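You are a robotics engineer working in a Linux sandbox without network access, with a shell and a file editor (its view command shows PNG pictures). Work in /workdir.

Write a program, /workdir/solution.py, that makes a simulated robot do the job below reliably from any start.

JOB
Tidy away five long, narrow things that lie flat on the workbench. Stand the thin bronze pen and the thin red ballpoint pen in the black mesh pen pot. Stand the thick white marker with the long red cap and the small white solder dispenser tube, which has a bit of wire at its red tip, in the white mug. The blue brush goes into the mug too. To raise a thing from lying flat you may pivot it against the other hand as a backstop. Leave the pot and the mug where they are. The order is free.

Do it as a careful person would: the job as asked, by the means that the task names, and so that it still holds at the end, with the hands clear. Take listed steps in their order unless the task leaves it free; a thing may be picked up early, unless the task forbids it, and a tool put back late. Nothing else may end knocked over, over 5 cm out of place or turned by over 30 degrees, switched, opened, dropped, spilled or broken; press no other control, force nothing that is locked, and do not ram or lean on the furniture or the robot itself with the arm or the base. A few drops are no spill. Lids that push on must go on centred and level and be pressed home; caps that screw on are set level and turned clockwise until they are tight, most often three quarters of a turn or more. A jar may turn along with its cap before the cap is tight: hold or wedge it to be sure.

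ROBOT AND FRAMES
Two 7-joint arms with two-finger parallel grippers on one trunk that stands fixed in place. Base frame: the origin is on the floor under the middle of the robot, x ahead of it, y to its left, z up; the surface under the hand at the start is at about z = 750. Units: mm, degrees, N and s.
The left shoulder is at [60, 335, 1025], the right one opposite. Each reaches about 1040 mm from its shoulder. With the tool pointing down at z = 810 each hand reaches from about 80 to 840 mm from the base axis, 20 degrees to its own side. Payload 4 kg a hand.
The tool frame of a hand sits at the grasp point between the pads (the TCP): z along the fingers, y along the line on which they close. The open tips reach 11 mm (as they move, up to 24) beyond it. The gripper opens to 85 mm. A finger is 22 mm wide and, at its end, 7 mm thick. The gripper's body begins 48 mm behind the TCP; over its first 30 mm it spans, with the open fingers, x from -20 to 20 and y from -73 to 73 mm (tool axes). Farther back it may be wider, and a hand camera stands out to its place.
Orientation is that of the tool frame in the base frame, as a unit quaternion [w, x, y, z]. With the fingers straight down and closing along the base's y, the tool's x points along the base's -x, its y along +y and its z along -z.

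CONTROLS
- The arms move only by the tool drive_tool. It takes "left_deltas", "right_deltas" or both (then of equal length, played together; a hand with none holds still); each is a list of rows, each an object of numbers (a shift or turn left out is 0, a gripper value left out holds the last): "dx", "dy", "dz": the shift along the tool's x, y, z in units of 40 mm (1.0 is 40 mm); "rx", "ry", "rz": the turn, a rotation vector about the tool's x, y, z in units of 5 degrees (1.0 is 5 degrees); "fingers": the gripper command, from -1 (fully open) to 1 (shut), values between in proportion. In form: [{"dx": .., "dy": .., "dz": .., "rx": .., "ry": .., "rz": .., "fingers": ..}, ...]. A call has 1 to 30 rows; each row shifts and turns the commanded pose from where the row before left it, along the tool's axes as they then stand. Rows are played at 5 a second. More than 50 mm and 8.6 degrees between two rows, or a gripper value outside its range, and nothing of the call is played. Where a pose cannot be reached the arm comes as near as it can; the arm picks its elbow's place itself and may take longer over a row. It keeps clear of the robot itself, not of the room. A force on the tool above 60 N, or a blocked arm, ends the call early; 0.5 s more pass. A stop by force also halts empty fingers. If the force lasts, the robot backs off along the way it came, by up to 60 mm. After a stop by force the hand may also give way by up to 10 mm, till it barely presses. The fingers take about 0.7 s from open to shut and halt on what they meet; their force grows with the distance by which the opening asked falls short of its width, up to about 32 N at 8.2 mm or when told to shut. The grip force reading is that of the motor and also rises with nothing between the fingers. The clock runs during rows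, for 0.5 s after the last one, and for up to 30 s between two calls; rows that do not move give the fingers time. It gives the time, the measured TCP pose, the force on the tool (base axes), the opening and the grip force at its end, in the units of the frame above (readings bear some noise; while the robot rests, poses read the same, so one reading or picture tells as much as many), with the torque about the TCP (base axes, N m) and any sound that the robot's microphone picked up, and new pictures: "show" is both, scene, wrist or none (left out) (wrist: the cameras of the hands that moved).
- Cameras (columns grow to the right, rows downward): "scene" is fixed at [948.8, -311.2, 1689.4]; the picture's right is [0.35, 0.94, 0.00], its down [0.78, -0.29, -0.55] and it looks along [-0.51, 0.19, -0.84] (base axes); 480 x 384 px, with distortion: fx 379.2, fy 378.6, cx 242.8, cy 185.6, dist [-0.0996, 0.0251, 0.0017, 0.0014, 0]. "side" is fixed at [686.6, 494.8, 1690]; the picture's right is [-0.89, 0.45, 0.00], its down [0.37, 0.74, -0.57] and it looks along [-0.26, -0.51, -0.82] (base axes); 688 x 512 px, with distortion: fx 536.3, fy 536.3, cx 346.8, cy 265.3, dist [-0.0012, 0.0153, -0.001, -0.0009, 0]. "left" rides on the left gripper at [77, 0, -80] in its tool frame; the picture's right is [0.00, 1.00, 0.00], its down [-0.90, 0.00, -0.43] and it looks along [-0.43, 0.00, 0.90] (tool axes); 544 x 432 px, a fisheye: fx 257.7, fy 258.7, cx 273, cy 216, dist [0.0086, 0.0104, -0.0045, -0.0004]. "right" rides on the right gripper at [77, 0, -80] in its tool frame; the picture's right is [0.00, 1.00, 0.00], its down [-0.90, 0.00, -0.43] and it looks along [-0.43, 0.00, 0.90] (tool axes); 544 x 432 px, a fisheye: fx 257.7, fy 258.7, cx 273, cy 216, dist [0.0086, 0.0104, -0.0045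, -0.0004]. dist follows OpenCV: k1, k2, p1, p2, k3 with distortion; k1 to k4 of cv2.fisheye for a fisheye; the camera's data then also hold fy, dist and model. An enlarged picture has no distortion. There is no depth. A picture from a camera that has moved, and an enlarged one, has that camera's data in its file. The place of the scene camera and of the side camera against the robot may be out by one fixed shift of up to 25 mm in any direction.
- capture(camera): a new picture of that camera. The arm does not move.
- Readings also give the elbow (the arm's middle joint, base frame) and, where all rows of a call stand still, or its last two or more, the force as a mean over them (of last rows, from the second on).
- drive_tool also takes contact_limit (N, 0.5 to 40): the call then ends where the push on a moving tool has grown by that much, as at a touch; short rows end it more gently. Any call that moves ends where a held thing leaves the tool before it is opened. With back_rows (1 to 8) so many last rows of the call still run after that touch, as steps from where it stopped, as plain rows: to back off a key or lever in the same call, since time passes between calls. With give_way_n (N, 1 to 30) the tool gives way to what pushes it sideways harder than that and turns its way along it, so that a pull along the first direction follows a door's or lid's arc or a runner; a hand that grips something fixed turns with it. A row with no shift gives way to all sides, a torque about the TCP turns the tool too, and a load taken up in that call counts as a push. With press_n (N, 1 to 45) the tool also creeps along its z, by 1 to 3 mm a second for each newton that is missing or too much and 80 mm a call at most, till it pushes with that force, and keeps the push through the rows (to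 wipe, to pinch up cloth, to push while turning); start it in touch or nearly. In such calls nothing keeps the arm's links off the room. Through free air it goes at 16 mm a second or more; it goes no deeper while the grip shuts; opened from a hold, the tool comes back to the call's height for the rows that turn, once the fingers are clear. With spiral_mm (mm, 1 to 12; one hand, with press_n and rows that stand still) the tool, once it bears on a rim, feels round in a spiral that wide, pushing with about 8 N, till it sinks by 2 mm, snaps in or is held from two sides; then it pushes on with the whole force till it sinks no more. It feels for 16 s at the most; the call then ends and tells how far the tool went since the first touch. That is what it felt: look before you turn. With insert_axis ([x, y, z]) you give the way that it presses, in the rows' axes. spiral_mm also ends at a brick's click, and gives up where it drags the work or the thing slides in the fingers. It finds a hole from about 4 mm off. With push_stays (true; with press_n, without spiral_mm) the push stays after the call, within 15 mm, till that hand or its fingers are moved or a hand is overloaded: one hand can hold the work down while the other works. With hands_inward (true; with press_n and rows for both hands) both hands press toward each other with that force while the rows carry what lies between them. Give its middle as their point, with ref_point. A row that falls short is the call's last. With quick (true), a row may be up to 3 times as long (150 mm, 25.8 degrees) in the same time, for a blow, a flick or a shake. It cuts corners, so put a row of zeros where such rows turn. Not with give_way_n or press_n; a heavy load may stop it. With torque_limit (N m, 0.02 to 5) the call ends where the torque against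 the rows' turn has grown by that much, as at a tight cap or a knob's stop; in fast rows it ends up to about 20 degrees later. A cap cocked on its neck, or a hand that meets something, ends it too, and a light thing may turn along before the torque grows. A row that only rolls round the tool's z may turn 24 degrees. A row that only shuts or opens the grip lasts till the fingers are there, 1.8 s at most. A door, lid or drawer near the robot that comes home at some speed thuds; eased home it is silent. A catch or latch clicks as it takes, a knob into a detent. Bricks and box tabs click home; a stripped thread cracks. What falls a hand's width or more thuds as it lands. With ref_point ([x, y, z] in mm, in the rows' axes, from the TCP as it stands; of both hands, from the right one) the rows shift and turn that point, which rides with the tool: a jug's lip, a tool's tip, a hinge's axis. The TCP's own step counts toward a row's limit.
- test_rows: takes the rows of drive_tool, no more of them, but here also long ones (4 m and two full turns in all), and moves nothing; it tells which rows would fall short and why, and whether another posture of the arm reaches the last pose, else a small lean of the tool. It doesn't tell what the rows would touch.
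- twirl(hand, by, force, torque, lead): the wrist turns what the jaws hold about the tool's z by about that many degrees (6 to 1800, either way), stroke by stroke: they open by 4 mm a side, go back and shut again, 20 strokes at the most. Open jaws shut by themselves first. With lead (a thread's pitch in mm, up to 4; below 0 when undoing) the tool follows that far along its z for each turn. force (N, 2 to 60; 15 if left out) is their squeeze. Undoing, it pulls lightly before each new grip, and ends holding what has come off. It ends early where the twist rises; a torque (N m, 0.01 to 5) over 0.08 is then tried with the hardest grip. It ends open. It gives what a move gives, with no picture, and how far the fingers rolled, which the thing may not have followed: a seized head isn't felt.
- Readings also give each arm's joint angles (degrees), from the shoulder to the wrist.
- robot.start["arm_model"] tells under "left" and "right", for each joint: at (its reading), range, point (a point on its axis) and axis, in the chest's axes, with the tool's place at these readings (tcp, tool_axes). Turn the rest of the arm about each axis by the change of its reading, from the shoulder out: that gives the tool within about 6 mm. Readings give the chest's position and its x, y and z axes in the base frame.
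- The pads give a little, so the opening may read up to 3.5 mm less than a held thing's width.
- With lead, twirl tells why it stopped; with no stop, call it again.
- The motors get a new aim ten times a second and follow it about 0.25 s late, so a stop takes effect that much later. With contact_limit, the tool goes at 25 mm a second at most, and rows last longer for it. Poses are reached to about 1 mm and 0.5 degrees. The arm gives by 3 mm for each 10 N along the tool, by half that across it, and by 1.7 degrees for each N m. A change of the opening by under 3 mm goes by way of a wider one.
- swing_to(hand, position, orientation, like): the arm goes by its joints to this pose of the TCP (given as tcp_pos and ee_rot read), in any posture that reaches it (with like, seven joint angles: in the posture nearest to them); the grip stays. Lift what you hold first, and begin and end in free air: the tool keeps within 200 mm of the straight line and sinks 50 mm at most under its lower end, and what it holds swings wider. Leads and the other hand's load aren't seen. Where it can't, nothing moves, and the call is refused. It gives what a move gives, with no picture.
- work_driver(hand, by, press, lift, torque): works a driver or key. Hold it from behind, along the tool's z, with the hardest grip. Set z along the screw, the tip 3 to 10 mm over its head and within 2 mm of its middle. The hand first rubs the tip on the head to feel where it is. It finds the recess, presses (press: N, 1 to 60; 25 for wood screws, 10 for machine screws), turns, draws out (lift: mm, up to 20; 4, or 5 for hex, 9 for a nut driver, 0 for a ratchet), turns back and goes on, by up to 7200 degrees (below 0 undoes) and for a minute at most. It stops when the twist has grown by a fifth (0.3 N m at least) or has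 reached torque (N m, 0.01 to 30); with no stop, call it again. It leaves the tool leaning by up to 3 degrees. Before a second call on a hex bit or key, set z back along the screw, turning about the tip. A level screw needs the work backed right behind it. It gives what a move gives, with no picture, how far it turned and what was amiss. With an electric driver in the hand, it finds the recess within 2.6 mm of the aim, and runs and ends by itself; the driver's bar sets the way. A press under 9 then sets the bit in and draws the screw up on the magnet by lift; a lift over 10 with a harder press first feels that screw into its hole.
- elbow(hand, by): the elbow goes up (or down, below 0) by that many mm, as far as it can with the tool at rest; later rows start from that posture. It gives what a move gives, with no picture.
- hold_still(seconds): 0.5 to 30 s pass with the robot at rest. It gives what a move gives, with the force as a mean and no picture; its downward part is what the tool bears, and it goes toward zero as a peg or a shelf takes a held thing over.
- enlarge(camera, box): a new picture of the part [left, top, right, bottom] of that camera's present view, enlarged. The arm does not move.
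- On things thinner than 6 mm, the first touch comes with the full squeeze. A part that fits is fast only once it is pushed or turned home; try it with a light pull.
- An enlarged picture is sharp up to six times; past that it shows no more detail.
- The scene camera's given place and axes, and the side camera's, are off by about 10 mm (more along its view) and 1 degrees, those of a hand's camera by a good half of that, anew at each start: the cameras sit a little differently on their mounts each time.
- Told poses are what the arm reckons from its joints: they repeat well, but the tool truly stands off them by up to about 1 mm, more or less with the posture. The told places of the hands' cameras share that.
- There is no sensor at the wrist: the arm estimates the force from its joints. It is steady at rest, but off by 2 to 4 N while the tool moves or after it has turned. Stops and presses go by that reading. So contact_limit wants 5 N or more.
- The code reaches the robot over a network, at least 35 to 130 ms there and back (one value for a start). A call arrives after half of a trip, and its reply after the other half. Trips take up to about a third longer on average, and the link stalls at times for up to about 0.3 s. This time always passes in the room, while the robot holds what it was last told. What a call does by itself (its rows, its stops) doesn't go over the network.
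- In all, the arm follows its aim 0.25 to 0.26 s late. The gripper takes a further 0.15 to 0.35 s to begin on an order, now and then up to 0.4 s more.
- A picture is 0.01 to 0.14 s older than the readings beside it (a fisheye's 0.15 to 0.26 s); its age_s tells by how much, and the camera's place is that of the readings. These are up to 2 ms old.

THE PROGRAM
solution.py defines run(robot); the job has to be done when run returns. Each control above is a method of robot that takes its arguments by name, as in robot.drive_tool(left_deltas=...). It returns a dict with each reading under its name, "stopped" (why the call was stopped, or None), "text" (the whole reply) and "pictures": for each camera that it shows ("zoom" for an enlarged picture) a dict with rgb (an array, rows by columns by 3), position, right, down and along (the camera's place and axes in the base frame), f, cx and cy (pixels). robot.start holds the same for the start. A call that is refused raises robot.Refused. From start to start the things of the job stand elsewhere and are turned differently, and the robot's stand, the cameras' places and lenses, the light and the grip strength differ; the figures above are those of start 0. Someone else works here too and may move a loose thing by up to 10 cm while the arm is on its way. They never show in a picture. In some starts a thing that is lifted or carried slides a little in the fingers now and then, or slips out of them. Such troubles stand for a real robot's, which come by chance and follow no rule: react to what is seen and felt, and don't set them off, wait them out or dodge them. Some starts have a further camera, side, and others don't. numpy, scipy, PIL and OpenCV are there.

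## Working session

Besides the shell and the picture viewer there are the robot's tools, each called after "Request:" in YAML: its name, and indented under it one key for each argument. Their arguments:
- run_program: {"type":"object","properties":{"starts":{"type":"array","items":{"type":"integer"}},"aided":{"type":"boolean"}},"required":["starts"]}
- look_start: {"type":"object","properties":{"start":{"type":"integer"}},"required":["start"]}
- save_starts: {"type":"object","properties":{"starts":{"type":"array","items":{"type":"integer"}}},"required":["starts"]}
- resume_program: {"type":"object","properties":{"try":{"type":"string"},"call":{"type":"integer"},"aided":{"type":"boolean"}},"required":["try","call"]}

Start 0 reads:
t: 0.0
left_tcp_pos: [397.1, 232.1, 1168.5]
left_ee_rot: [0.0, -0.001, 1.0, 0.0]
left_wrist_force: [0.0, 0.0, 0.0]
left_ft_torque: [0.0, 0.0, 0.0]
left_opening: 85.0
left_grasp_force: 0.0
left_joint angles: [4.8, 5.7, -12.9, 78.2, 1.3, 96.2, 162.5]
left_elbow: [101.0, 331.9, 1444.1]
right_tcp_pos: [424.5, -176.7, 1117.4]
right_ee_rot: [0.0, 0.0, 1.0, 0.0]
right_wrist_force: [0.0, 0.0, 0.0]
right_ft_torque: [0.0, 0.0, 0.0]
right_opening: 85.0
right_grasp_force: 0.1
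right_joint angles: [-9.7, 15.5, -44.0, 79.7, 10.7, 88.9, 146.6]
right_elbow: [165.8, -355.0, 1431.2]
chest position: [0.1, 0.1, 1024.8]
chest axes: [[1.0, 0.0, 0.0], [0.0, 1.0, 0.0], [0.0, 0.0, 1.0]]
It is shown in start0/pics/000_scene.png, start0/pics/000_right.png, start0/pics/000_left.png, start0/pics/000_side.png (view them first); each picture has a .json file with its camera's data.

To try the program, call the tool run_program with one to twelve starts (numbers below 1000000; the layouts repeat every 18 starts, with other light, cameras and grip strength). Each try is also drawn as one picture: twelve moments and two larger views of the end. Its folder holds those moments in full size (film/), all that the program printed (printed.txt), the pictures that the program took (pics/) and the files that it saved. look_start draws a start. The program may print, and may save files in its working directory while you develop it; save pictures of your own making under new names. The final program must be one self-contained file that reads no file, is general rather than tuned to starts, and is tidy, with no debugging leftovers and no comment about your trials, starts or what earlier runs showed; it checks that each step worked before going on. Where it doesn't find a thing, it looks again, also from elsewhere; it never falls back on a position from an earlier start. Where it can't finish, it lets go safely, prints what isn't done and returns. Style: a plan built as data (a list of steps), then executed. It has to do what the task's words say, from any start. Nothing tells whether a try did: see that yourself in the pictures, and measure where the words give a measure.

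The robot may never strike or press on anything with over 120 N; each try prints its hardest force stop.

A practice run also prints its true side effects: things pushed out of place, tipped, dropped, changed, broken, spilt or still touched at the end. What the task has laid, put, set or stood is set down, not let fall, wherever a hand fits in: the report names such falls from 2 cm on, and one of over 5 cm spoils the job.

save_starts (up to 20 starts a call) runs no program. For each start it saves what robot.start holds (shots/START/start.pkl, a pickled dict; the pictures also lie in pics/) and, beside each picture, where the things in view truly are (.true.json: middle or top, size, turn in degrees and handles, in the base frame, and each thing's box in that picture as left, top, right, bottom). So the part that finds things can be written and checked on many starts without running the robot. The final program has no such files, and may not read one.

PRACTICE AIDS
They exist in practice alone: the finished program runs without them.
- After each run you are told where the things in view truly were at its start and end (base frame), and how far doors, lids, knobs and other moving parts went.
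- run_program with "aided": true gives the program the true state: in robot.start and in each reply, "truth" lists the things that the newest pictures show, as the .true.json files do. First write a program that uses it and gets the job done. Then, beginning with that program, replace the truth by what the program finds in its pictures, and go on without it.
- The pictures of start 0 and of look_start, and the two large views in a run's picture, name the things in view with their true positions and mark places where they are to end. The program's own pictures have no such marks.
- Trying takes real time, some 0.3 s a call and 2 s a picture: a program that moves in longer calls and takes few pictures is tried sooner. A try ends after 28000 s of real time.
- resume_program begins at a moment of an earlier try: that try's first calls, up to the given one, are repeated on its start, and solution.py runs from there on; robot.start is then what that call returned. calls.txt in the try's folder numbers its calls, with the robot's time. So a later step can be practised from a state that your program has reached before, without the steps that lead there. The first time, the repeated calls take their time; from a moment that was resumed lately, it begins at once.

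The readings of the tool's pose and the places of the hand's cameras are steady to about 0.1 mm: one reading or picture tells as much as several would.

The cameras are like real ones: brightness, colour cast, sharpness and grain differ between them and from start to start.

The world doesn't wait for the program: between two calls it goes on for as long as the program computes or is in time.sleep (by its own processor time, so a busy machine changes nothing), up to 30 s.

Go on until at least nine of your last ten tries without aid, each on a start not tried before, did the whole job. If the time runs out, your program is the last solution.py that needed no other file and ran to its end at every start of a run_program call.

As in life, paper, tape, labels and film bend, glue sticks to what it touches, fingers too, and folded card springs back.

```bash
cd /workdir; ls -laR . | head -50; cat start0/pics/*.json; nproc; free -g; python3 -c "import cv2, numpy, scipy; print(cv2.__version__, numpy.__version__, scipy.__version__)"; pip list 2>/dev/null
```

```text
.:
total 16
drwxr-xr-x  4 agent agent 4096 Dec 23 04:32 .
drwxr-xr-x 22 root  root  4096 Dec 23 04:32 ..
drwxr-xr-x  2 agent agent 4096 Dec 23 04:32 pics
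drwxr-xr-x  3 agent agent 4096 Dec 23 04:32 start0

./pics:
total 8
drwxr-xr-x 2 agent agent 4096 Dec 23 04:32 .
drwxr-xr-x 4 agent agent 4096 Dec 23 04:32 ..

./start0:
total 12
drwxr-xr-x 3 agent agent 4096 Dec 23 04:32 .
drwxr-xr-x 4 agent agent 4096 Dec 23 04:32 ..
drwxr-xr-x 2 agent agent 4096 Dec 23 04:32 pics

./start0/pics:
total 1600
drwxr-xr-x 2 agent agent   4096 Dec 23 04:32 .
drwxr-xr-x 3 agent agent   4096 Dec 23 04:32 ..
-rw-r--r-- 1 agent agent    270 Jan  1  1970 000_left.json
-rw-r--r-- 1 agent agent 365350 Jan  1  1970 000_left.png
-rw-r--r-- 1 agent agent    272 Jan  1  1970 000_right.json
-rw-r--r-- 1 agent agent 373124 Jan  1  1970 000_right.png
-rw-r--r-- 1 agent agent    273 Jan  1  1970 000_scene.json
-rw-r--r-- 1 agent agent 306282 Jan  1  1970 000_scene.png
-rw-r--r-- 1 agent agent    272 Jan  1  1970 000_side.json
-rw-r--r-- 1 agent agent 560795 Jan  1  1970 000_side.png
{"position": [321.2, 231.9, 1250.1], "right": [-0.0002, 1.0, -0.0005], "down": [0.9027, 0.0003, 0.4302], "along": [0.4302, -0.0003, -0.9027], "f": 257.7, "cx": 273.0, "cy": 216.0, "fy": 258.7, "dist": [0.0086, 0.0104, -0.0045, -0.0004], "model": "fisheye", "age_s": 0.2}{"position": [347.4, -176.3, 1198.9], "right": [0.0011, 1.0, -0.0002], "down": [0.9027, -0.001, 0.4303], "along": [0.4303, -0.0007, -0.9027], "f": 257.7, "cx": 273.0, "cy": 216.0, "fy": 258.7, "dist": [0.0086, 0.0104, -0.0045, -0.0004], "model": "fisheye", "age_s": 0.192}{"position": [948.8, -311.2, 1689.4], "right": [0.3498, 0.9368, 0.0], "down": [0.7836, -0.2926, -0.548], "along": [-0.5133, 0.1917, -0.8365], "f": 379.2, "cx": 242.8, "cy": 185.6, "fy": 378.6, "dist": [-0.0996, 0.0251, 0.0017, 0.0014, 0], "model": "radial", "age_s": 0.043}{"position": [686.6, 494.8, 1690.0], "right": [-0.894, 0.4481, 0.0], "down":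 [0.3685, 0.7352, -0.569], "along": [-0.255, -0.5087, -0.8223], "f": 536.3, "cx": 346.8, "cy": 265.3, "fy": 536.3, "dist": [-0.0012, 0.0153, -0.001, -0.0009, 0], "model": "radial", "age_s": 0.019}2
               total        used        free      shared  buff/cache   available
Mem:               3           0           3           0           0           3
Swap:              0           0           0
4.12.0 2.3.5 1.16.1
```

View /workdir/start0/pics/000_scene.png

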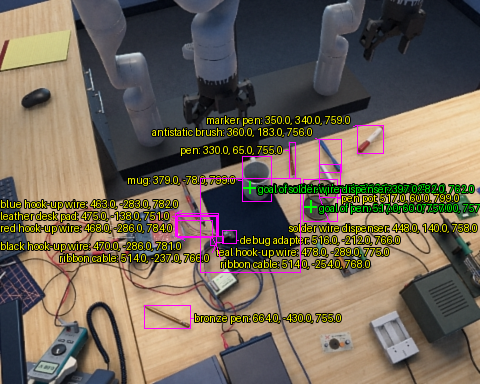

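View /workdir/start0/pics/000_right.png

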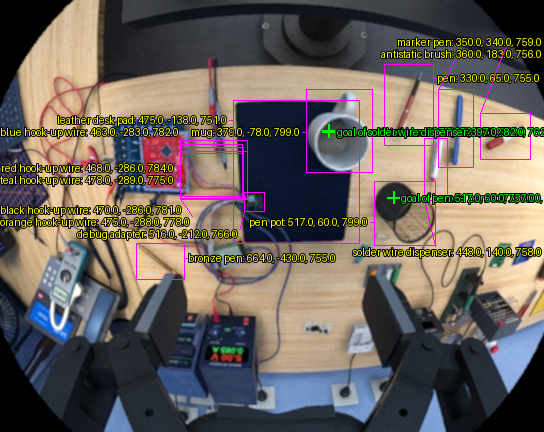

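View /workdir/start0/pics/000_left.png

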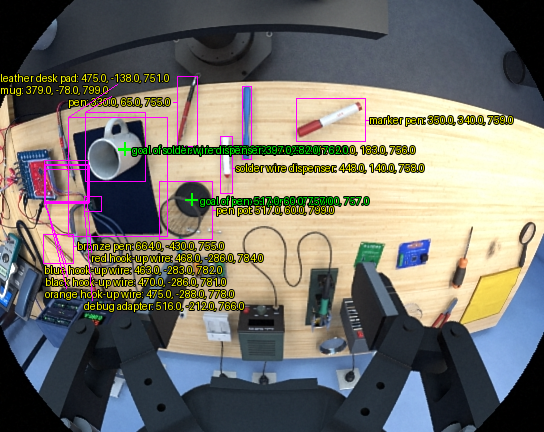

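View /workdir/start0/pics/000_side.png

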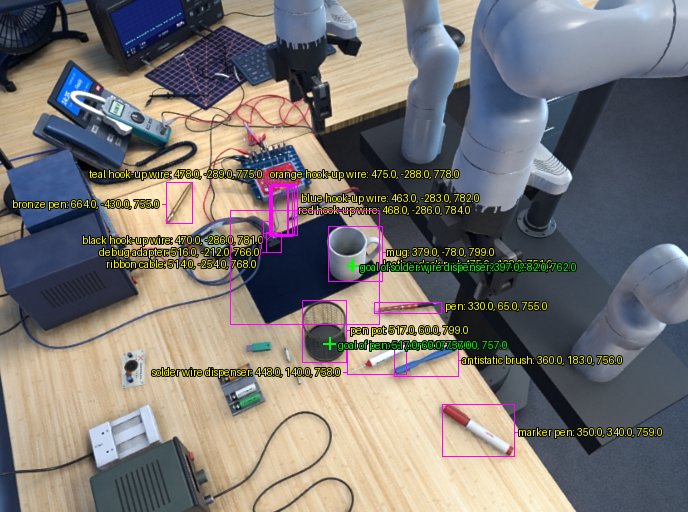

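Request:
save_starts:
  starts: [0,1,2,3,4,5,6,7,8,9,10,11,12,13,14,15,16,17]

```text
shots/0: start.pkl, pics/000_scene.true.json, pics/000_right.true.json, pics/000_left.true.json, pics/000_side.true.json
shots/1: start.pkl, pics/000_scene.true.json, pics/000_right.true.json, pics/000_left.true.json, pics/000_side.true.json
shots/2: start.pkl, pics/000_scene.true.json, pics/000_right.true.json, pics/000_left.true.json, pics/000_side.true.json
shots/3: start.pkl, pics/000_scene.true.json, pics/000_right.true.json, pics/000_left.true.json, pics/000_side.true.json
shots/4: start.pkl, pics/000_scene.true.json, pics/000_right.true.json, pics/000_left.true.json, pics/000_side.true.json
shots/5: start.pkl, pics/000_scene.true.json, pics/000_right.true.json, pics/000_left.true.json, pics/000_side.true.json
shots/6: start.pkl, pics/000_scene.true.json, pics/000_right.true.json, pics/000_left.true.json, pics/000_side.true.json
shots/7: start.pkl, pics/000_scene.true.json, pics/000_right.true.json, pics/000_left.true.json, pics/000_side.true.json
shots/8: start.pkl, pics/000_scene.true.json, pics/000_right.true.json, pics/000_left.true.json, pics/000_side.true.json
shots/9: start.pkl, pics/000_scene.true.json, pics/000_right.true.json, pics/000_left.true.json, pics/000_side.true.json
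shots/10: start.pkl, pics/000_scene.true.json, pics/000_right.true.json, pics/000_left.true.json, pics/000_side.true.json
shots/11: start.pkl, pics/000_scene.true.json, pics/000_right.true.json, pics/000_left.true.json, pics/000_side.true.json
shots/12: start.pkl, pics/000_scene.true.json, pics/000_right.true.json, pics/000_left.true.json, pics/000_side.true.json
shots/13: start.pkl, pics/000_scene.true.json, pics/000_right.true.json, pics/000_left.true.json, pics/000_side.true.json
shots/14: start.pkl, pics/000_scene.true.json, pics/000_right.true.json, pics/000_left.true.json, pics/000_side.true.json
shots/15: start.pkl, pics/000_scene.true.json, pics/000_right.true.json, pics/000_left.true.json, pics/000_side.true.json
shots/16: start.pkl, pics/000_scene.true.json, pics/000_right.true.json, pics/000_left.true.json, pics/000_side.true.json
shots/17: start.pkl, pics/000_scene.true.json, pics/000_right.true.json, pics/000_left.true.json, pics/000_side.true.json
```

```bash
cd /workdir; ls shots/0 shots/0/pics; cat shots/0/pics/000_left.true.json; python3 -c "
import pickle
s=pickle.load(open('shots/0/start.pkl','rb'))
for k,v in s.items():
    if k=='pictures':
        for c,p in v.items(): print(c,{a:(b if a!='rgb' else b.shape) for a,b in p.items()})
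    else: print(k,repr(v))
"
```

```text
shots/0:
pics
start.pkl

shots/0/pics:
000_left.json
000_left.png
000_left.true.json
000_right.json
000_right.png
000_right.true.json
000_scene.json
000_scene.png
000_scene.true.json
000_side.json
000_side.png
000_side.true.json
{"time_s": 0.0, "things": [{"name": "bronze pen", "centre": [664.0, -430.0, 755.0], "size": [10.0, 10.0, 130.0], "yaw": -43.0, "tilt": 90, "foot_top_z": [750.0, 760.0], "box": [43, 234, 73, 263]}, {"name": "pen pot", "centre": [517.0, 60.0, 799.0], "size": [80.0, 80.0, 98.0], "yaw": 142.0, "tilt": 0, "foot_top_z": [750.0, 848.0], "box": [159, 181, 212, 239]}, {"name": "pen", "centre": [330.0, 65.0, 755.0], "size": [142.0, 12.0, 10.0], "yaw": 161.0, "tilt": 0, "foot_top_z": [750.0, 760.0], "box": [177, 76, 197, 146]}, {"name": "antistatic brush", "centre": [360.0, 183.0, 756.0], "size": [142.0, 15.0, 20.0], "yaw": -1.0, "tilt": 7, "foot_top_z": [738.0, 773.0], "box": [242, 86, 251, 159]}, {"name": "mug", "centre": [379.0, -78.0, 799.0], "size": [116.0, 78.0, 95.0], "yaw": 167.0, "tilt": 0, "foot_top_z": [752.0, 847.0], "handles": [[327.0, -67.0, 807.0]], "box": [85, 112, 145, 181]}, {"name": "marker pen", "centre": [350.0, 340.0, 759.0], "size": [135.0, 20.0, 18.0], "yaw": -63.0, "tilt": 0, "foot_top_z": [750.0, 768.0], "box": [296, 98, 365, 141]}, {"name": "solder wire dispenser", "centre": [448.0, 140.0, 758.0], "size": [16.0, 16.0, 125.0], "yaw": -90.0, "tilt": 90, "foot_top_z": [747.0, 769.0], "box": [220, 136, 232, 193]}, {"name": "red hook-up wire", "centre": [468.0, -286.0, 784.0], "corners": [[411.0, -330.0, 784.0], [511.0, -233.0, 761.0], [510.0, -227.0, 761.0], [411.0, -330.0, 784.0]], "top_z": 800.0, "box": [44, 164, 87, 202]}, {"name": "blue hook-up wire", "centre": [463.0, -283.0, 782.0], "corners":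 [[404.0, -329.0, 784.0], [511.0, -233.0, 764.0], [510.0, -227.0, 764.0], [404.0, -329.0, 784.0]], "top_z": 796.0, "box": [44, 160, 88, 203]}, {"name": "black hook-up wire", "centre": [470.0, -286.0, 781.0], "corners": [[415.0, -331.0, 784.0], [511.0, -233.0, 759.0], [510.0, -227.0, 759.0], [415.0, -331.0, 784.0]], "top_z": 798.0, "box": [45, 165, 89, 202]}, {"name": "orange hook-up wire", "centre": [475.0, -288.0, 778.0], "corners": [[423.0, -331.0, 784.0], [511.0, -233.0, 756.0], [510.0, -227.0, 756.0], [423.0, -331.0, 784.0]], "top_z": 796.0, "box": [45, 169, 88, 201]}, {"name": "teal hook-up wire", "centre": [478.0, -289.0, 775.0], "corners": [[426.0, -332.0, 784.0], [511.0, -233.0, 754.0], [510.0, -227.0, 754.0], [426.0, -332.0, 784.0]], "top_z": 794.0}, {"name": "debug adapter", "centre": [516.0, -212.0, 766.0], "size": [27.0, 35.0, 28.0], "yaw": -180.0, "tilt": 0, "foot_top_z": [752.0, 780.0], "box": [84, 196, 101, 211]}, {"name": "ribbon cable", "centre": [514.0, -237.0, 766.0], "moves": "turns", "axis": [-0.24, 0.15, 0.96], "pivot": [512.0, -244.0, 766.0], "now": -0.0, "shut_open": [0.0, 80.0]}, {"name": "ribbon cable", "centre": [514.0, -254.0, 768.0], "moves": "turns", "axis": [-0.21, 0.23, 0.95], "pivot": [517.0, -264.0, 770.0], "now": 0.0, "shut_open": [0.0, 80.0]}, {"name": "leather desk pad", "centre": [475.0, -138.0, 751.0], "size": [270.0, 205.0, 2.0], "yaw": -179.0, "tilt": 0, "foot_top_z": [750.0, 752.0], "box": [68, 117, 167, 236]}]}stopped None
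text 't: 0.0\nleft_tcp_pos: [397.1, 232.1, 1168.5]\nleft_ee_rot: [0.0, -0.001, 1.0, 0.0]\nleft_wrist_force: [0.0, 0.0, 0.0]\nleft_ft_torque: [0.0, 0.0, 0.0]\nleft_opening: 85.0\nleft_grasp_force: 0.0\nleft_joint angles: [4.8, 5.7, -12.9, 78.2, 1.3, 96.2, 162.5]\nleft_elbow: [101.0, 331.9, 1444.1]\nright_tcp_pos: [424.5, -176.7, 1117.4]\nright_ee_rot: [0.0, 0.0, 1.0, 0.0]\nright_wrist_force: [0.0, 0.0, 0.0]\nright_ft_torque: [0.0, 0.0, 0.0]\nright_opening: 85.0\nright_grasp_force: 0.1\nright_joint angles: [-9.7, 15.5, -44.0, 79.7, 10.7, 88.9, 146.6]\nright_elbow: [165.8, -355.0, 1431.2]\nchest position: [0.1, 0.1, 1024.8]\nchest axes: [[1.0, 0.0, 0.0], [0.0, 1.0, 0.0], [0.0, 0.0, 1.0]]'
t 0.0
left_tcp_pos [397.1, 232.1, 1168.5]
left_ee_rot [0.0, -0.001, 1.0, 0.0]
left_wrist_force [0.0, 0.0, 0.0]
left_ft_torque [0.0, 0.0, 0.0]
left_opening 85.0
left_grasp_force 0.0
left_joint angles [4.8, 5.7, -12.9, 78.2, 1.3, 96.2, 162.5]
left_elbow [101.0, 331.9, 1444.1]
right_tcp_pos [424.5, -176.7, 1117.4]
right_ee_rot [0.0, 0.0, 1.0, 0.0]
right_wrist_force [0.0, 0.0, 0.0]
right_ft_torque [0.0, 0.0, 0.0]
right_opening 85.0
right_grasp_force 0.1
right_joint angles [-9.7, 15.5, -44.0, 79.7, 10.7, 88.9, 146.6]
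right_elbow [165.8, -355.0, 1431.2]
chest position [0.1, 0.1, 1024.8]
chest axes [[1.0, 0.0, 0.0], [0.0, 1.0, 0.0], [0.0, 0.0, 1.0]]
scene {'position': array([ 948.8, -311.2, 1689.4]), 'right': array([0.3498, 0.9368, 0.    ]), 'down': array([ 0.7836, -0.2926, -0.548 ]), 'along': array([-0.5133,  0.1917, -0.8365]), 'f': 379.2, 'cx': 242.8, 'cy': 185.6, 'fy': 378.6, 'dist': array([-0.0996,  0.0251,  0.0017,  0.0014,  0.    ]), 'model': 'radial', 'age_s': 0.043, 'rgb': (384, 480, 3)}
right {'position': array([ 347.4, -176.3, 1198.9]), 'right': array([ 1.1e-03,  1.0e+00, -2.0e-04]), 'down': array([ 0.9027, -0.001 ,  0.4303]), 'along': array([ 4.303e-01, -7.000e-04, -9.027e-01]), 'f': 257.7, 'cx': 273.0, 'cy': 216.0, 'fy': 258.7, 'dist': array([ 0.0086,  0.0104, -0.0045, -0.0004]), 'model': 'fisheye', 'age_s': 0.192, 'rgb': (432, 544, 3)}
left {'position': array([ 321.2,  231.9, 1250.1]), 'right': array([-2.e-04,  1.e+00, -5.e-04]), 'down': array([9.027e-01, 3.000e-04, 4.302e-01]), 'along': array([ 4.302e-01, -3.000e-04, -9.027e-01]), 'f': 257.7, 'cx': 273.0, 'cy': 216.0, 'fy': 258.7, 'dist': array([ 0.0086,  0.0104, -0.0045, -0.0004]), 'model': 'fisheye', 'age_s': 0.2, 'rgb': (432, 544, 3)}
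side {'position': array([ 686.6,  494.8, 1690. ]), 'right': array([-0.894 ,  0.4481,  0.    ]), 'down': array([ 0.3685,  0.7352, -0.569 ]), 'along': array([-0.255 , -0.5087, -0.8223]), 'f': 536.3, 'cx': 346.8, 'cy': 265.3, 'fy': 536.3, 'dist': array([-0.0012,  0.0153, -0.001 , -0.0009,  0.    ]), 'model': 'radial', 'age_s': 0.019, 'rgb': (512, 688, 3)}
arm_model {'left': {'at': [4.77, 5.73, -12.88, 78.15, 1.28, 96.24, 162.49], 'range': [[-175.0, 175.0], [-126.0, 126.0], [-175.0, 175.0], [2.0, 145.0], [-175.0, 175.0], [-117.0, 117.0], [-175.0, 175.0]], 'point': [[60.0, 330.0, -128.4], [60.4, 335.4, 0.0], [81.9, 340.0, 209.3], [100.9, 332.1, 418.8], [296.6, 263.9, 441.7], [397.0, 232.2, 453.2], [397.0, 232.0, 285.8]], 'axis': [[0.0, 0.0, -1.0], [0.0832, 0.9965, 0.0], [0.0994, -0.0083, 0.995], [0.3021, 0.953, -0.0222], [0.9483, -0.2981, 0.1091], [0.2998, 0.954, 0.0], [0.0004, -0.0001, -1.0]], 'slides': [False, False, False, False, False, False, False], 'tcp': [397.1, 232.0, 143.7], 'tool_axes': [[-1.0, -0.0011, -0.0004], [-0.0011, 1.0, -0.0001], [0.0004, -0.0001, -1.0]]}, 'right': {'at': [-9.69, 15.53, -43.96, 79.75, 10.73, 88.94, 146.59], 'range': [[-175.0, 175.0], [-126.0, 126.0], [-175.0, 175.0], [2.0, 145.0], [-175.0, 175.0], [-117.0, 117.0], [-175.0, 175.0]], 'point': [[60.0, -330.0, -128.4], [59.1, -335.3, 0.0], [113.5, -351.1, 202.7], [165.6, -355.3, 406.6], [336.1, -235.3, 404.0], [424.5, -176.8, 402.1], [424.4, -176.7, 234.6]], 'axis': [[0.0, 0.0, 1.0], [0.1682, 0.9857, 0.0], [-0.2638, 0.045, -0.9635], [-0.5382, 0.8221, 0.1858], [-0.8346, -0.5505, 0.0181], [-0.5506, 0.8348, -0.0003], [-0.0005, 0.0, 1.0]], 'slides': [False, False, False, False, False, False, False], 'tcp': [424.5, -176.7, 92.6], 'tool_axes': [[-1.0, -0.0001, -0.0005], [-0.0001, 1.0, 0.0], [0.0005, 0.0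, -1.0]]}}
```

```bash
cd /workdir; cat > summ.py <<'E'
import json,glob,pickle,sys
for s in range(18):
    th={}
    for f in glob.glob(f'shots/{s}/pics/*.true.json'):
        for t in json.load(open(f))['things']:
            th.setdefault(t['name'],t)
    st=pickle.load(open(f'shots/{s}/start.pkl','rb'))
    print('==',s,list(st['pictures']),st['left_tcp_pos'],st['right_tcp_pos'],st['chest position'],st['pictures']['scene']['position'])
    for n,t in th.items():
        if 'wire' in n and 'solder' not in n or 'ribbon' in n: continue
        print('   ',n,t.get('centre'),t.get('size'),t.get('yaw'),t.get('tilt'),t.get('foot_top_z'),t.get('handles',''))
E
python3 summ.py
```

```text
== 0 ['scene', 'right', 'left', 'side'] [397.1, 232.1, 1168.5] [424.5, -176.7, 1117.4] [0.1, 0.1, 1024.8] [ 948.8 -311.2 1689.4]
    bronze pen [664.0, -430.0, 755.0] [10.0, 10.0, 130.0] -43.0 90 [750.0, 760.0] 
    pen pot [517.0, 60.0, 799.0] [80.0, 80.0, 98.0] 142.0 0 [750.0, 848.0] 
    pen [330.0, 65.0, 755.0] [142.0, 12.0, 10.0] 161.0 0 [750.0, 760.0] 
    antistatic brush [360.0, 183.0, 756.0] [142.0, 15.0, 20.0] -1.0 7 [738.0, 773.0] 
    mug [379.0, -78.0, 799.0] [116.0, 78.0, 95.0] 167.0 0 [752.0, 847.0] [[327.0, -67.0, 807.0]]
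    marker pen [350.0, 340.0, 759.0] [135.0, 20.0, 18.0] -63.0 0 [750.0, 768.0] 
    solder wire dispenser [448.0, 140.0, 758.0] [16.0, 16.0, 125.0] -90.0 90 [747.0, 769.0] 
    debug adapter [516.0, -212.0, 766.0] [27.0, 35.0, 28.0] -180.0 0 [752.0, 780.0] 
    leather desk pad [475.0, -138.0, 751.0] [270.0, 205.0, 2.0] -179.0 0 [750.0, 752.0] 
== 1 ['scene', 'right', 'left', 'side'] [443.4, 123.0, 1113.2] [479.4, -256.4, 1072.1] [0.0, -0.0, 1024.6] [ 958.5 -629.5 1549.1]
    bronze pen [713.0, -480.0, 755.0] [10.0, 10.0, 130.0] -43.0 90 [750.0, 760.0] 
    pen pot [463.0, -15.0, 799.0] [80.0, 80.0, 98.0] 64.0 0 [750.0, 848.0] 
    pen [351.0, -26.0, 755.0] [142.0, 12.0, 10.0] 89.0 0 [750.0, 760.0] 
    antistatic brush [479.0, 235.0, 756.0] [142.0, 15.0, 20.0] -111.0 7 [738.0, 773.0] 
    mug [517.0, -156.0, 799.0] [116.0, 78.0, 95.0] -80.0 0 [752.0, 847.0] [[526.0, -209.0, 807.0]]
    marker pen [377.0, 200.0, 759.0] [135.0, 20.0, 18.0] -57.0 0 [750.0, 768.0] 
    solder wire dispenser [498.0, 90.0, 758.0] [16.0, 16.0, 125.0] -90.0 90 [747.0, 769.0] 
    debug adapter [566.0, -263.0, 766.0] [27.0, 35.0, 28.0] 180.0 0 [752.0, 780.0] 
== 2 ['scene', 'right', 'left', 'side'] [414.7, 198.5, 1112.8] [426.2, -172.5, 1108.1] [-0.2, 0.0, 1024.6] [ 833.4 -605.5 1603.6]
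    bronze pen [713.0, -430.0, 755.0] [10.0, 10.0, 130.0] -43.0 90 [750.0, 760.0] 
    pen pot [576.0, 39.0, 799.0] [80.0, 80.0, 98.0] 7.0 0 [750.0, 848.0] 
    pen [355.0, 73.0, 755.0] [142.0, 12.0, 10.0] -78.0 0 [750.0, 760.0] 
    antistatic brush [565.0, 235.0, 756.0] [142.0, 15.0, 20.0] -46.0 7 [738.0, 773.0] 
    mug [519.0, -89.0, 799.0] [116.0, 78.0, 95.0] -85.0 0 [752.0, 847.0] [[524.0, -142.0, 807.0]]
    marker pen [429.0, 255.0, 759.0] [135.0, 20.0, 18.0] 125.0 0 [750.0, 768.0] 
    solder wire dispenser [498.0, 140.0, 758.0] [16.0, 16.0, 125.0] -90.0 90 [747.0, 769.0] 
    black test probe [460.0, -267.0, 756.0] [13.0, 13.0, 138.0] -85.0 91 [748.0, 763.0] 
    red test probe [431.0, -280.0, 756.0] [13.0, 13.0, 138.0] -87.0 91 [748.0, 763.0] 
    leather desk pad [524.0, -138.0, 751.0] [270.0, 205.0, 2.0] -179.0 0 [750.0, 752.0] 
    debug adapter [566.0, -213.0, 766.0] [27.0, 35.0, 28.0] 180.0 0 [752.0, 780.0] 
== 3 ['scene', 'right', 'left', 'side'] [403.4, 220.1, 1136.2] [441.3, -128.1, 1078.2] [0.1, 0.0, 1024.8] [ 893.  -544.6 1585.1]
    bronze pen [663.0, -430.0, 755.0] [10.0, 10.0, 130.0] -43.0 90 [750.0, 760.0] 
    pen pot [395.0, 29.0, 799.0] [80.0, 80.0, 98.0] 103.0 0 [750.0, 848.0] 
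    pen [325.0, 60.0, 755.0] [142.0, 12.0, 10.0] -90.0 0 [750.0, 760.0] 
    antistatic brush [504.0, 235.0, 756.0] [142.0, 15.0, 20.0] 72.0 7 [738.0, 773.0] 
    mug [393.0, -140.0, 799.0] [116.0, 78.0, 95.0] 67.0 0 [752.0, 847.0] [[413.0, -90.0, 807.0]]
    marker pen [320.0, 290.0, 759.0] [135.0, 20.0, 18.0] -47.0 0 [750.0, 768.0] 
    solder wire dispenser [448.0, 140.0, 758.0] [16.0, 16.0, 125.0] -90.0 90 [747.0, 769.0] 
    leather desk pad [474.0, -138.0, 751.0] [270.0, 205.0, 2.0] -179.0 0 [750.0, 752.0] 
    debug adapter [516.0, -213.0, 766.0] [27.0, 35.0, 28.0] 180.0 0 [752.0, 780.0] 
== 4 ['scene', 'right', 'left', 'side'] [408.3, 211.7, 1163.9] [440.0, -135.3, 1091.3] [0.0, -0.1, 1024.8] [ 934.7 -525.8 1578.5]
    bronze pen [663.0, -430.0, 755.0] [10.0, 10.0, 130.0] -43.0 90 [750.0, 760.0] 
    pen pot [526.0, 33.0, 799.0] [80.0, 80.0, 98.0] 6.0 0 [750.0, 848.0] 
    pen [286.0, 2.0, 755.0] [142.0, 12.0, 10.0] 88.0 0 [750.0, 760.0] 
    antistatic brush [463.0, 351.0, 756.0] [142.0, 15.0, 20.0] 148.0 7 [738.0, 773.0] 
    mug [392.0, -104.0, 799.0] [116.0, 78.0, 95.0] -77.0 0 [752.0, 847.0] [[404.0, -156.0, 807.0]]
    marker pen [339.0, 167.0, 759.0] [135.0, 20.0, 18.0] 97.0 0 [750.0, 768.0] 
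    solder wire dispenser [448.0, 140.0, 758.0] [16.0, 16.0, 125.0] -90.0 90 [747.0, 769.0] 
    leather desk pad [474.0, -138.0, 751.0] [270.0, 205.0, 2.0] -179.0 0 [750.0, 752.0] 
    debug adapter [516.0, -213.0, 766.0] [27.0, 35.0, 28.0] 180.0 0 [752.0, 780.0] 
== 5 ['scene', 'right', 'left', 'side'] [427.1, 170.5, 1147.2] [359.1, -111.9, 1158.6] [-0.0, -0.1, 1024.9] [ 736.7 -823.  1400.2]
    bronze pen [713.0, -430.0, 755.0] [10.0, 10.0, 130.0] -43.0 90 [750.0, 760.0] 
    pen pot [512.0, 45.0, 799.0] [80.0, 80.0, 98.0] 70.0 0 [750.0, 848.0] 
    pen [381.0, 18.0, 755.0] [142.0, 12.0, 10.0] -33.0 0 [750.0, 760.0] 
    antistatic brush [533.0, 269.0, 756.0] [142.0, 15.0, 20.0] -4.0 7 [738.0, 773.0] 
    mug [488.0, -119.0, 799.0] [116.0, 78.0, 95.0] -1.0 0 [752.0, 847.0] [[541.0, -119.0, 807.0]]
    marker pen [387.0, 300.0, 759.0] [135.0, 20.0, 18.0] -79.0 0 [750.0, 768.0] 
    solder wire dispenser [498.0, 140.0, 758.0] [16.0, 16.0, 125.0] -90.0 90 [747.0, 769.0] 
    leather desk pad [524.0, -138.0, 751.0] [270.0, 205.0, 2.0] -179.0 0 [750.0, 752.0] 
    red test probe [431.0, -280.0, 756.0] [13.0, 13.0, 138.0] -87.0 91 [748.0, 763.0] 
    black test probe [460.0, -267.0, 756.0] [13.0, 13.0, 138.0] -85.0 91 [748.0, 763.0] 
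== 6 ['scene', 'right', 'left', 'side'] [479.9, 254.7, 1080.5] [418.5, -190.8, 1129.3] [0.0, 0.1, 1024.7] [ 920.   968.5 1619.5]
    bronze pen [713.0, -430.0, 755.0] [10.0, 10.0, 130.0] -43.0 90 [750.0, 760.0] 
    pen pot [456.0, 55.0, 799.0] [80.0, 80.0, 98.0] 87.0 0 [750.0, 848.0] 
    pen [357.0, 125.0, 755.0] [142.0, 12.0, 10.0] 111.0 0 [750.0, 760.0] 
    antistatic brush [597.0, 103.0, 756.0] [142.0, 15.0, 20.0] 92.0 7 [738.0, 773.0] 
    mug [446.0, -138.0, 799.0] [116.0, 78.0, 95.0] -99.0 0 [752.0, 847.0] [[438.0, -191.0, 807.0]]
    marker pen [363.0, 331.0, 759.0] [135.0, 20.0, 18.0] 74.0 0 [750.0, 768.0] 
    solder wire dispenser [498.0, 140.0, 758.0] [16.0, 16.0, 125.0] -90.0 90 [747.0, 769.0] 
    black test probe [460.0, -267.0, 756.0] [13.0, 13.0, 138.0] -85.0 91 [748.0, 763.0] 
    red test probe [431.0, -280.0, 756.0] [13.0, 13.0, 138.0] -87.0 91 [748.0, 763.0] 
    debug adapter [566.0, -213.0, 766.0] [27.0, 35.0, 28.0] 180.0 0 [752.0, 780.0] 
    circuit board [486.0, -366.0, 786.0] [94.0, 80.0, 10.0] 177.0 0 [781.0, 792.0] 
== 7 ['scene', 'right', 'left', 'side'] [370.6, 272.1, 1145.9] [442.2, -127.3, 1079.1] [-0.1, -0.0, 1025.0] [ 990.4  150.7 1774.5]
    bronze pen [663.0, -430.0, 755.0] [10.0, 10.0, 130.0] -43.0 90 [750.0, 760.0] 
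    pen pot [390.0, 59.0, 799.0] [80.0, 80.0, 98.0] 36.0 0 [750.0, 848.0] 
    pen [300.0, 106.0, 755.0] [142.0, 12.0, 10.0] -98.0 0 [750.0, 760.0] 
    antistatic brush [535.0, 468.0, 756.0] [142.0, 15.0, 20.0] 77.0 7 [738.0, 773.0] 
    mug [450.0, -79.0, 799.0] [116.0, 78.0, 95.0] -174.0 0 [752.0, 847.0] [[397.0, -85.0, 807.0]]
    marker pen [350.0, 282.0, 759.0] [135.0, 20.0, 18.0] -136.0 0 [750.0, 768.0] 
    solder wire dispenser [448.0, 140.0, 758.0] [16.0, 16.0, 125.0] -90.0 90 [747.0, 769.0] 
    leather desk pad [474.0, -138.0, 751.0] [270.0, 205.0, 2.0] -179.0 0 [750.0, 752.0] 
    debug adapter [516.0, -213.0, 766.0] [27.0, 35.0, 28.0] 180.0 0 [752.0, 780.0] 
== 8 ['scene', 'right', 'left', 'side'] [461.1, 287.7, 1102.3] [439.1, -137.9, 1093.1] [-0.1, -0.0, 1024.7] [ 955.5  557.1 1604.9]
    bronze pen [713.0, -430.0, 755.0] [10.0, 10.0, 130.0] -43.0 90 [750.0, 760.0] 
    pen pot [498.0, 21.0, 799.0] [80.0, 80.0, 98.0] 6.0 0 [750.0, 848.0] 
    pen [375.0, 60.0, 755.0] [142.0, 12.0, 10.0] -90.0 0 [750.0, 760.0] 
    antistatic brush [536.0, 460.0, 756.0] [142.0, 15.0, 20.0] 20.0 7 [738.0, 773.0] 
    mug [439.0, -144.0, 799.0] [116.0, 78.0, 95.0] -21.0 0 [752.0, 847.0] [[489.0, -163.0, 807.0]]
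    marker pen [393.0, 341.0, 759.0] [135.0, 20.0, 18.0] 43.0 0 [750.0, 768.0] 
    solder wire dispenser [498.0, 140.0, 758.0] [16.0, 16.0, 125.0] -90.0 90 [747.0, 769.0] 
    leather desk pad [524.0, -138.0, 751.0] [270.0, 205.0, 2.0] -179.0 0 [750.0, 752.0] 
    debug adapter [566.0, -213.0, 766.0] [27.0, 35.0, 28.0] 180.0 0 [752.0, 780.0] 
    black test probe [460.0, -267.0, 756.0] [13.0, 13.0, 138.0] -85.0 91 [748.0, 763.0] 
== 9 ['scene', 'right', 'left', 'side'] [434.1, 152.1, 1085.3] [299.6, -579.1, 1102.4] [-0.1, -0.0, 1024.7] [ 763.8  627.5 2034.7]
    bronze pen [714.0, -480.0, 755.0] [10.0, 10.0, 130.0] -43.0 90 [750.0, 760.0] 
    pen pot [712.0, -118.0, 799.0] [80.0, 80.0, 98.0] -96.0 0 [750.0, 848.0] 
    pen [387.0, -39.0, 755.0] [142.0, 12.0, 10.0] -8.0 0 [750.0, 760.0] 
    antistatic brush [568.0, 366.0, 756.0] [142.0, 15.0, 20.0] 37.0 7 [738.0, 773.0] 
    mug [493.0, -175.0, 799.0] [116.0, 78.0, 95.0] 175.0 0 [752.0, 847.0] [[440.0, -171.0, 807.0]]
    marker pen [440.0, 194.0, 759.0] [135.0, 20.0, 18.0] 73.0 0 [750.0, 768.0] 
    solder wire dispenser [498.0, 90.0, 758.0] [16.0, 16.0, 125.0] -90.0 90 [747.0, 769.0] 
    probe needle seven [418.0, -541.0, 789.0] None None None None [[410.0, -568.0, 791.0]]
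    probe needle six [433.0, -545.0, 790.0] None None None None [[425.0, -577.0, 791.0]]
    probe needle five [442.0, -544.0, 789.0] None None None None [[431.0, -572.0, 791.0]]
    needle post seven [431.0, -504.0, 787.0] None None None None [[431.0, -504.0, 800.0]]
    needle post six [445.0, -505.0, 787.0] None None None None [[445.0, -505.0, 800.0]]
    probe needle three [470.0, -556.0, 790.0] None None None None [[465.0, -569.0, 791.0]]
    test lead clip [486.0, -564.0, 797.0] [31.0, 74.0, 43.0] 176.0 0 [776.0, 819.0] 
    needle post five [459.0, -505.0, 787.0] None None None None [[459.0, -505.0, 800.0]]
    probe needle four [472.0, -504.0, 789.0] None None None None [[465.0, -535.0, 791.0]]
== 10 ['scene', 'right', 'left', 'side'] [410.8, 206.3, 1115.0] [444.4, -120.0, 1116.3] [-0.1, 0.0, 1024.8] [ 818.3 -747.4 1512.1]
    bronze pen [763.0, -430.0, 755.0] [10.0, 10.0, 130.0] -43.0 90 [750.0, 760.0] 
    pen pot [559.0, 53.0, 799.0] [80.0, 80.0, 98.0] -43.0 0 [750.0, 848.0] 
    pen [425.0, 60.0, 755.0] [142.0, 12.0, 10.0] -90.0 0 [750.0, 760.0] 
    antistatic brush [617.0, 469.0, 756.0] [142.0, 15.0, 20.0] 113.0 7 [738.0, 773.0] 
    mug [516.0, -136.0, 799.0] [116.0, 78.0, 95.0] -65.0 0 [752.0, 847.0] [[538.0, -185.0, 807.0]]
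    marker pen [420.0, 326.0, 759.0] [135.0, 20.0, 18.0] 93.0 0 [750.0, 768.0] 
    solder wire dispenser [548.0, 140.0, 758.0] [16.0, 16.0, 125.0] -90.0 90 [747.0, 769.0] 
    leather desk pad [574.0, -138.0, 751.0] [270.0, 205.0, 2.0] -179.0 0 [750.0, 752.0] 
    black test probe [510.0, -267.0, 756.0] [13.0, 13.0, 138.0] -85.0 91 [748.0, 763.0] 
    red test probe [481.0, -280.0, 756.0] [13.0, 13.0, 138.0] -87.0 91 [748.0, 763.0] 
    debug adapter [616.0, -213.0, 766.0] [27.0, 35.0, 28.0] 180.0 0 [752.0, 780.0] 
== 11 ['scene', 'right', 'left', 'side'] [399.0, 228.5, 1111.4] [437.1, -141.9, 1115.8] [-0.0, 0.1, 1024.8] [ 866.5  300.5 1690.9]
    bronze pen [713.0, -430.0, 755.0] [10.0, 10.0, 130.0] -43.0 90 [750.0, 760.0] 
    pen pot [478.0, 51.0, 799.0] [80.0, 80.0, 98.0] 78.0 0 [750.0, 848.0] 
    pen [342.0, 16.0, 755.0] [142.0, 12.0, 10.0] -81.0 0 [750.0, 760.0] 
    antistatic brush [531.0, 322.0, 756.0] [142.0, 15.0, 20.0] 2.0 7 [738.0, 773.0] 
    mug [436.0, -110.0, 799.0] [116.0, 78.0, 95.0] -106.0 0 [752.0, 847.0] [[422.0, -162.0, 807.0]]
    marker pen [383.0, 256.0, 759.0] [135.0, 20.0, 18.0] -114.0 0 [750.0, 768.0] 
    solder wire dispenser [498.0, 140.0, 758.0] [16.0, 16.0, 125.0] -90.0 90 [747.0, 769.0] 
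    leather desk pad [524.0, -138.0, 751.0] [270.0, 205.0, 2.0] -179.0 0 [750.0, 752.0] 
    debug adapter [566.0, -213.0, 766.0] [27.0, 35.0, 28.0] 180.0 0 [752.0, 780.0] 
    black test probe [460.0, -267.0, 756.0] [13.0, 13.0, 138.0] -85.0 91 [748.0, 763.0] 
== 12 ['scene', 'right', 'left', 'side'] [463.6, 283.0, 1060.1] [362.0, -100.6, 1156.0] [-0.0, 0.1, 1025.0] [  331.5 -1113.7  1629.5]
    bronze pen [763.0, -430.0, 755.0] [10.0, 10.0, 130.0] -43.0 90 [750.0, 760.0] 
    pen pot [576.0, 51.0, 799.0] [80.0, 80.0, 98.0] -38.0 0 [750.0, 848.0] 
    pen [425.0, 38.0, 755.0] [142.0, 12.0, 10.0] 131.0 0 [750.0, 760.0] 
    antistatic brush [523.0, 446.0, 756.0] [142.0, 15.0, 20.0] -117.0 7 [738.0, 773.0] 
    mug [652.0, -77.0, 799.0] [116.0, 78.0, 95.0] 16.0 0 [752.0, 847.0] [[704.0, -63.0, 807.0]]
    marker pen [440.0, 230.0, 759.0] [135.0, 20.0, 18.0] -90.0 0 [750.0, 768.0] 
    solder wire dispenser [548.0, 140.0, 758.0] [16.0, 16.0, 125.0] -90.0 90 [747.0, 769.0] 
    cartridge fuse [695.0, 100.0, 753.0] [6.0, 6.0, 32.0] -11.0 90 [750.0, 756.0] 
    soldering iron cord [771.0, 262.0, 757.0] None None None None 
== 13 ['scene', 'right', 'left', 'side'] [399.9, 227.1, 1140.2] [445.1, -113.1, 1108.3] [0.1, 0.0, 1024.8] [ 960.6 -583.  1565.8]
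    bronze pen [713.0, -430.0, 755.0] [10.0, 10.0, 130.0] -43.0 90 [750.0, 760.0] 
    pen pot [534.0, 55.0, 799.0] [80.0, 80.0, 98.0] -89.0 0 [750.0, 848.0] 
    pen [391.0, 45.0, 755.0] [142.0, 12.0, 10.0] -28.0 0 [750.0, 760.0] 
    antistatic brush [563.0, 433.0, 756.0] [142.0, 15.0, 20.0] -8.0 7 [738.0, 773.0] 
    mug [473.0, -149.0, 799.0] [116.0, 78.0, 95.0] 86.0 0 [752.0, 847.0] [[477.0, -96.0, 807.0]]
    marker pen [383.0, 320.0, 759.0] [135.0, 20.0, 18.0] -31.0 0 [750.0, 768.0] 
    solder wire dispenser [498.0, 140.0, 758.0] [16.0, 16.0, 125.0] -90.0 90 [747.0, 769.0] 
    leather desk pad [524.0, -138.0, 751.0] [270.0, 205.0, 2.0] -179.0 0 [750.0, 752.0] 
    debug adapter [566.0, -213.0, 766.0] [27.0, 35.0, 28.0] 180.0 0 [752.0, 780.0] 
    black test probe [460.0, -267.0, 756.0] [13.0, 13.0, 138.0] -85.0 91 [748.0, 763.0] 
== 14 ['scene', 'right', 'left', 'side'] [396.1, 233.8, 1120.0] [447.8, -103.6, 1066.2] [-0.1, 0.0, 1024.7] [ 771.  -490.3 1717.8]
    bronze pen [663.0, -430.0, 755.0] [10.0, 10.0, 130.0] -43.0 90 [750.0, 760.0] 
    pen pot [526.0, 33.0, 799.0] [80.0, 80.0, 98.0] 87.0 0 [750.0, 848.0] 
    pen [366.0, 103.0, 755.0] [142.0, 12.0, 10.0] 5.0 0 [750.0, 760.0] 
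    antistatic brush [427.0, 376.0, 756.0] [142.0, 15.0, 20.0] -116.0 7 [738.0, 773.0] 
    mug [433.0, -99.0, 799.0] [116.0, 78.0, 95.0] -137.0 0 [752.0, 847.0] [[394.0, -135.0, 807.0]]
    marker pen [320.0, 318.0, 759.0] [135.0, 20.0, 18.0] 64.0 0 [750.0, 768.0] 
    solder wire dispenser [448.0, 140.0, 758.0] [16.0, 16.0, 125.0] -90.0 90 [747.0, 769.0] 
    leather desk pad [474.0, -138.0, 751.0] [270.0, 205.0, 2.0] -179.0 0 [750.0, 752.0] 
    debug adapter [516.0, -213.0, 766.0] [27.0, 35.0, 28.0] 180.0 0 [752.0, 780.0] 
== 15 ['scene', 'right', 'left', 'side'] [407.5, 213.1, 1094.5] [317.4, -560.8, 1115.4] [-0.0, 0.1, 1024.8] [ 818.2 -623.3 1656.5]
    bronze pen [763.0, -430.0, 755.0] [10.0, 10.0, 130.0] -43.0 90 [750.0, 760.0] 
    pen pot [769.0, -64.0, 799.0] [80.0, 80.0, 98.0] 90.0 0 [750.0, 848.0] 
    pen [443.0, 49.0, 755.0] [142.0, 12.0, 10.0] -93.0 0 [750.0, 760.0] 
    antistatic brush [425.0, 217.0, 756.0] [142.0, 15.0, 20.0] -55.0 7 [738.0, 773.0] 
    mug [478.0, -120.0, 799.0] [116.0, 78.0, 95.0] -58.0 0 [752.0, 847.0] [[506.0, -166.0, 807.0]]
    marker pen [446.0, 327.0, 759.0] [135.0, 20.0, 18.0] -7.0 0 [750.0, 768.0] 
    solder wire dispenser [548.0, 140.0, 758.0] [16.0, 16.0, 125.0] -90.0 90 [747.0, 769.0] 
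    probe needle seven [467.0, -491.0, 789.0] None None None None [[459.0, -518.0, 791.0]]
    probe needle six [483.0, -495.0, 790.0] None None None None [[475.0, -528.0, 791.0]]
    probe needle five [491.0, -494.0, 789.0] None None None None [[481.0, -522.0, 791.0]]
    needle post seven [481.0, -454.0, 787.0] None None None None [[481.0, -454.0, 800.0]]
    red test lead [452.0, -626.0, 759.0] None None None None 
    needle post six [495.0, -455.0, 787.0] None None None None [[495.0, -455.0, 800.0]]
    test lead clip [536.0, -515.0, 797.0] [31.0, 74.0, 43.0] 176.0 0 [776.0, 819.0] 
    needle post five [509.0, -456.0, 787.0] None None None None [[509.0, -456.0, 800.0]]
    probe needle four [522.0, -454.0, 789.0] None None None None [[515.0, -486.0, 791.0]]
== 16 ['scene', 'right', 'left', 'side'] [403.6, 220.0, 1168.9] [424.8, -175.3, 1118.9] [0.1, -0.1, 1024.7] [ 723.1  694.2 1419.5]
    bronze pen [713.0, -430.0, 755.0] [10.0, 10.0, 130.0] -43.0 90 [750.0, 760.0] 
    pen pot [563.0, 40.0, 799.0] [80.0, 80.0, 98.0] 78.0 0 [750.0, 848.0] 
    pen [375.0, 60.0, 755.0] [142.0, 12.0, 10.0] -90.0 0 [750.0, 760.0] 
    antistatic brush [546.0, 321.0, 756.0] [142.0, 15.0, 20.0] 156.0 7 [738.0, 773.0] 
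    mug [435.0, -132.0, 799.0] [116.0, 78.0, 95.0] -54.0 0 [752.0, 847.0] [[467.0, -175.0, 807.0]]
    marker pen [351.0, 219.0, 759.0] [135.0, 20.0, 18.0] -108.0 0 [750.0, 768.0] 
    solder wire dispenser [498.0, 140.0, 758.0] [16.0, 16.0, 125.0] -90.0 90 [747.0, 769.0] 
    black test probe [460.0, -267.0, 756.0] [13.0, 13.0, 138.0] -85.0 91 [748.0, 763.0] 
    red test probe [431.0, -280.0, 756.0] [13.0, 13.0, 138.0] -87.0 91 [748.0, 763.0] 
    leather desk pad [524.0, -138.0, 751.0] [270.0, 205.0, 2.0] -179.0 0 [750.0, 752.0] 
    debug adapter [566.0, -213.0, 766.0] [27.0, 35.0, 28.0] 180.0 0 [752.0, 780.0] 
== 17 ['scene', 'right', 'left', 'side'] [429.0, 165.7, 1113.7] [426.9, -169.1, 1082.7] [0.1, 0.1, 1024.5] [ 918.8  551.7 1626.1]
    bronze pen [714.0, -480.0, 755.0] [10.0, 10.0, 130.0] -43.0 90 [750.0, 760.0] 
    pen pot [555.0, 4.0, 799.0] [80.0, 80.0, 98.0] 133.0 0 [750.0, 848.0] 
    pen [402.0, 20.0, 755.0] [142.0, 12.0, 10.0] -12.0 0 [750.0, 760.0] 
    antistatic brush [570.0, 402.0, 756.0] [142.0, 15.0, 20.0] -110.0 7 [738.0, 773.0] 
    mug [445.0, -120.0, 799.0] [116.0, 78.0, 95.0] -7.0 0 [752.0, 847.0] [[498.0, -127.0, 807.0]]
    marker pen [383.0, 253.0, 759.0] [135.0, 20.0, 18.0] -3.0 0 [750.0, 768.0] 
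    solder wire dispenser [498.0, 90.0, 758.0] [16.0, 16.0, 125.0] -90.0 90 [747.0, 769.0] 
    leather desk pad [525.0, -188.0, 751.0] [270.0, 205.0, 2.0] -179.0 0 [750.0, 752.0] 
    debug adapter [566.0, -262.0, 766.0] [27.0, 35.0, 28.0] -180.0 0 [752.0, 780.0] 
    black test probe [460.0, -317.0, 756.0] [13.0, 13.0, 138.0] -85.0 91 [748.0, 763.0] 
    red test probe [431.0, -330.0, 756.0] [13.0, 13.0, 138.0] -87.0 91 [748.0, 763.0] 
```

```bash
cd /workdir; mkdir -p v; cat > mont.py <<'E'
import sys,cv2,numpy as np
def mont(files,cols,out,scale=1.0):
    ims=[cv2.imread(f) for f in files]
    h=max(i.shape[0] for i in ims);w=max(i.shape[1] for i in ims)
    rows=(len(ims)+cols-1)//cols
    M=np.zeros((rows*h,cols*w,3),np.uint8)
    for k,i in enumerate(ims):
        M[k//cols*h:k//cols*h+i.shape[0],k%cols*w:k%cols*w+i.shape[1]]=i
    if scale!=1: M=cv2.resize(M,None,fx=scale,fy=scale,interpolation=cv2.INTER_CUBIC if scale>1 else cv2.INTER_AREA)
    cv2.imwrite(out,M)
if __name__=='__main__':
    mont(sys.argv[4:],int(sys.argv[2]),sys.argv[1],float(sys.argv[3]))
E
python3 mont.py v/a.png 2 1.4 shots/0/pics/000_{scene,side,left,right}.png
python3 mont.py v/b.png 3 1 shots/{1,2,3,9,12,15}/pics/000_side.png
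```

```text
(no output)
```

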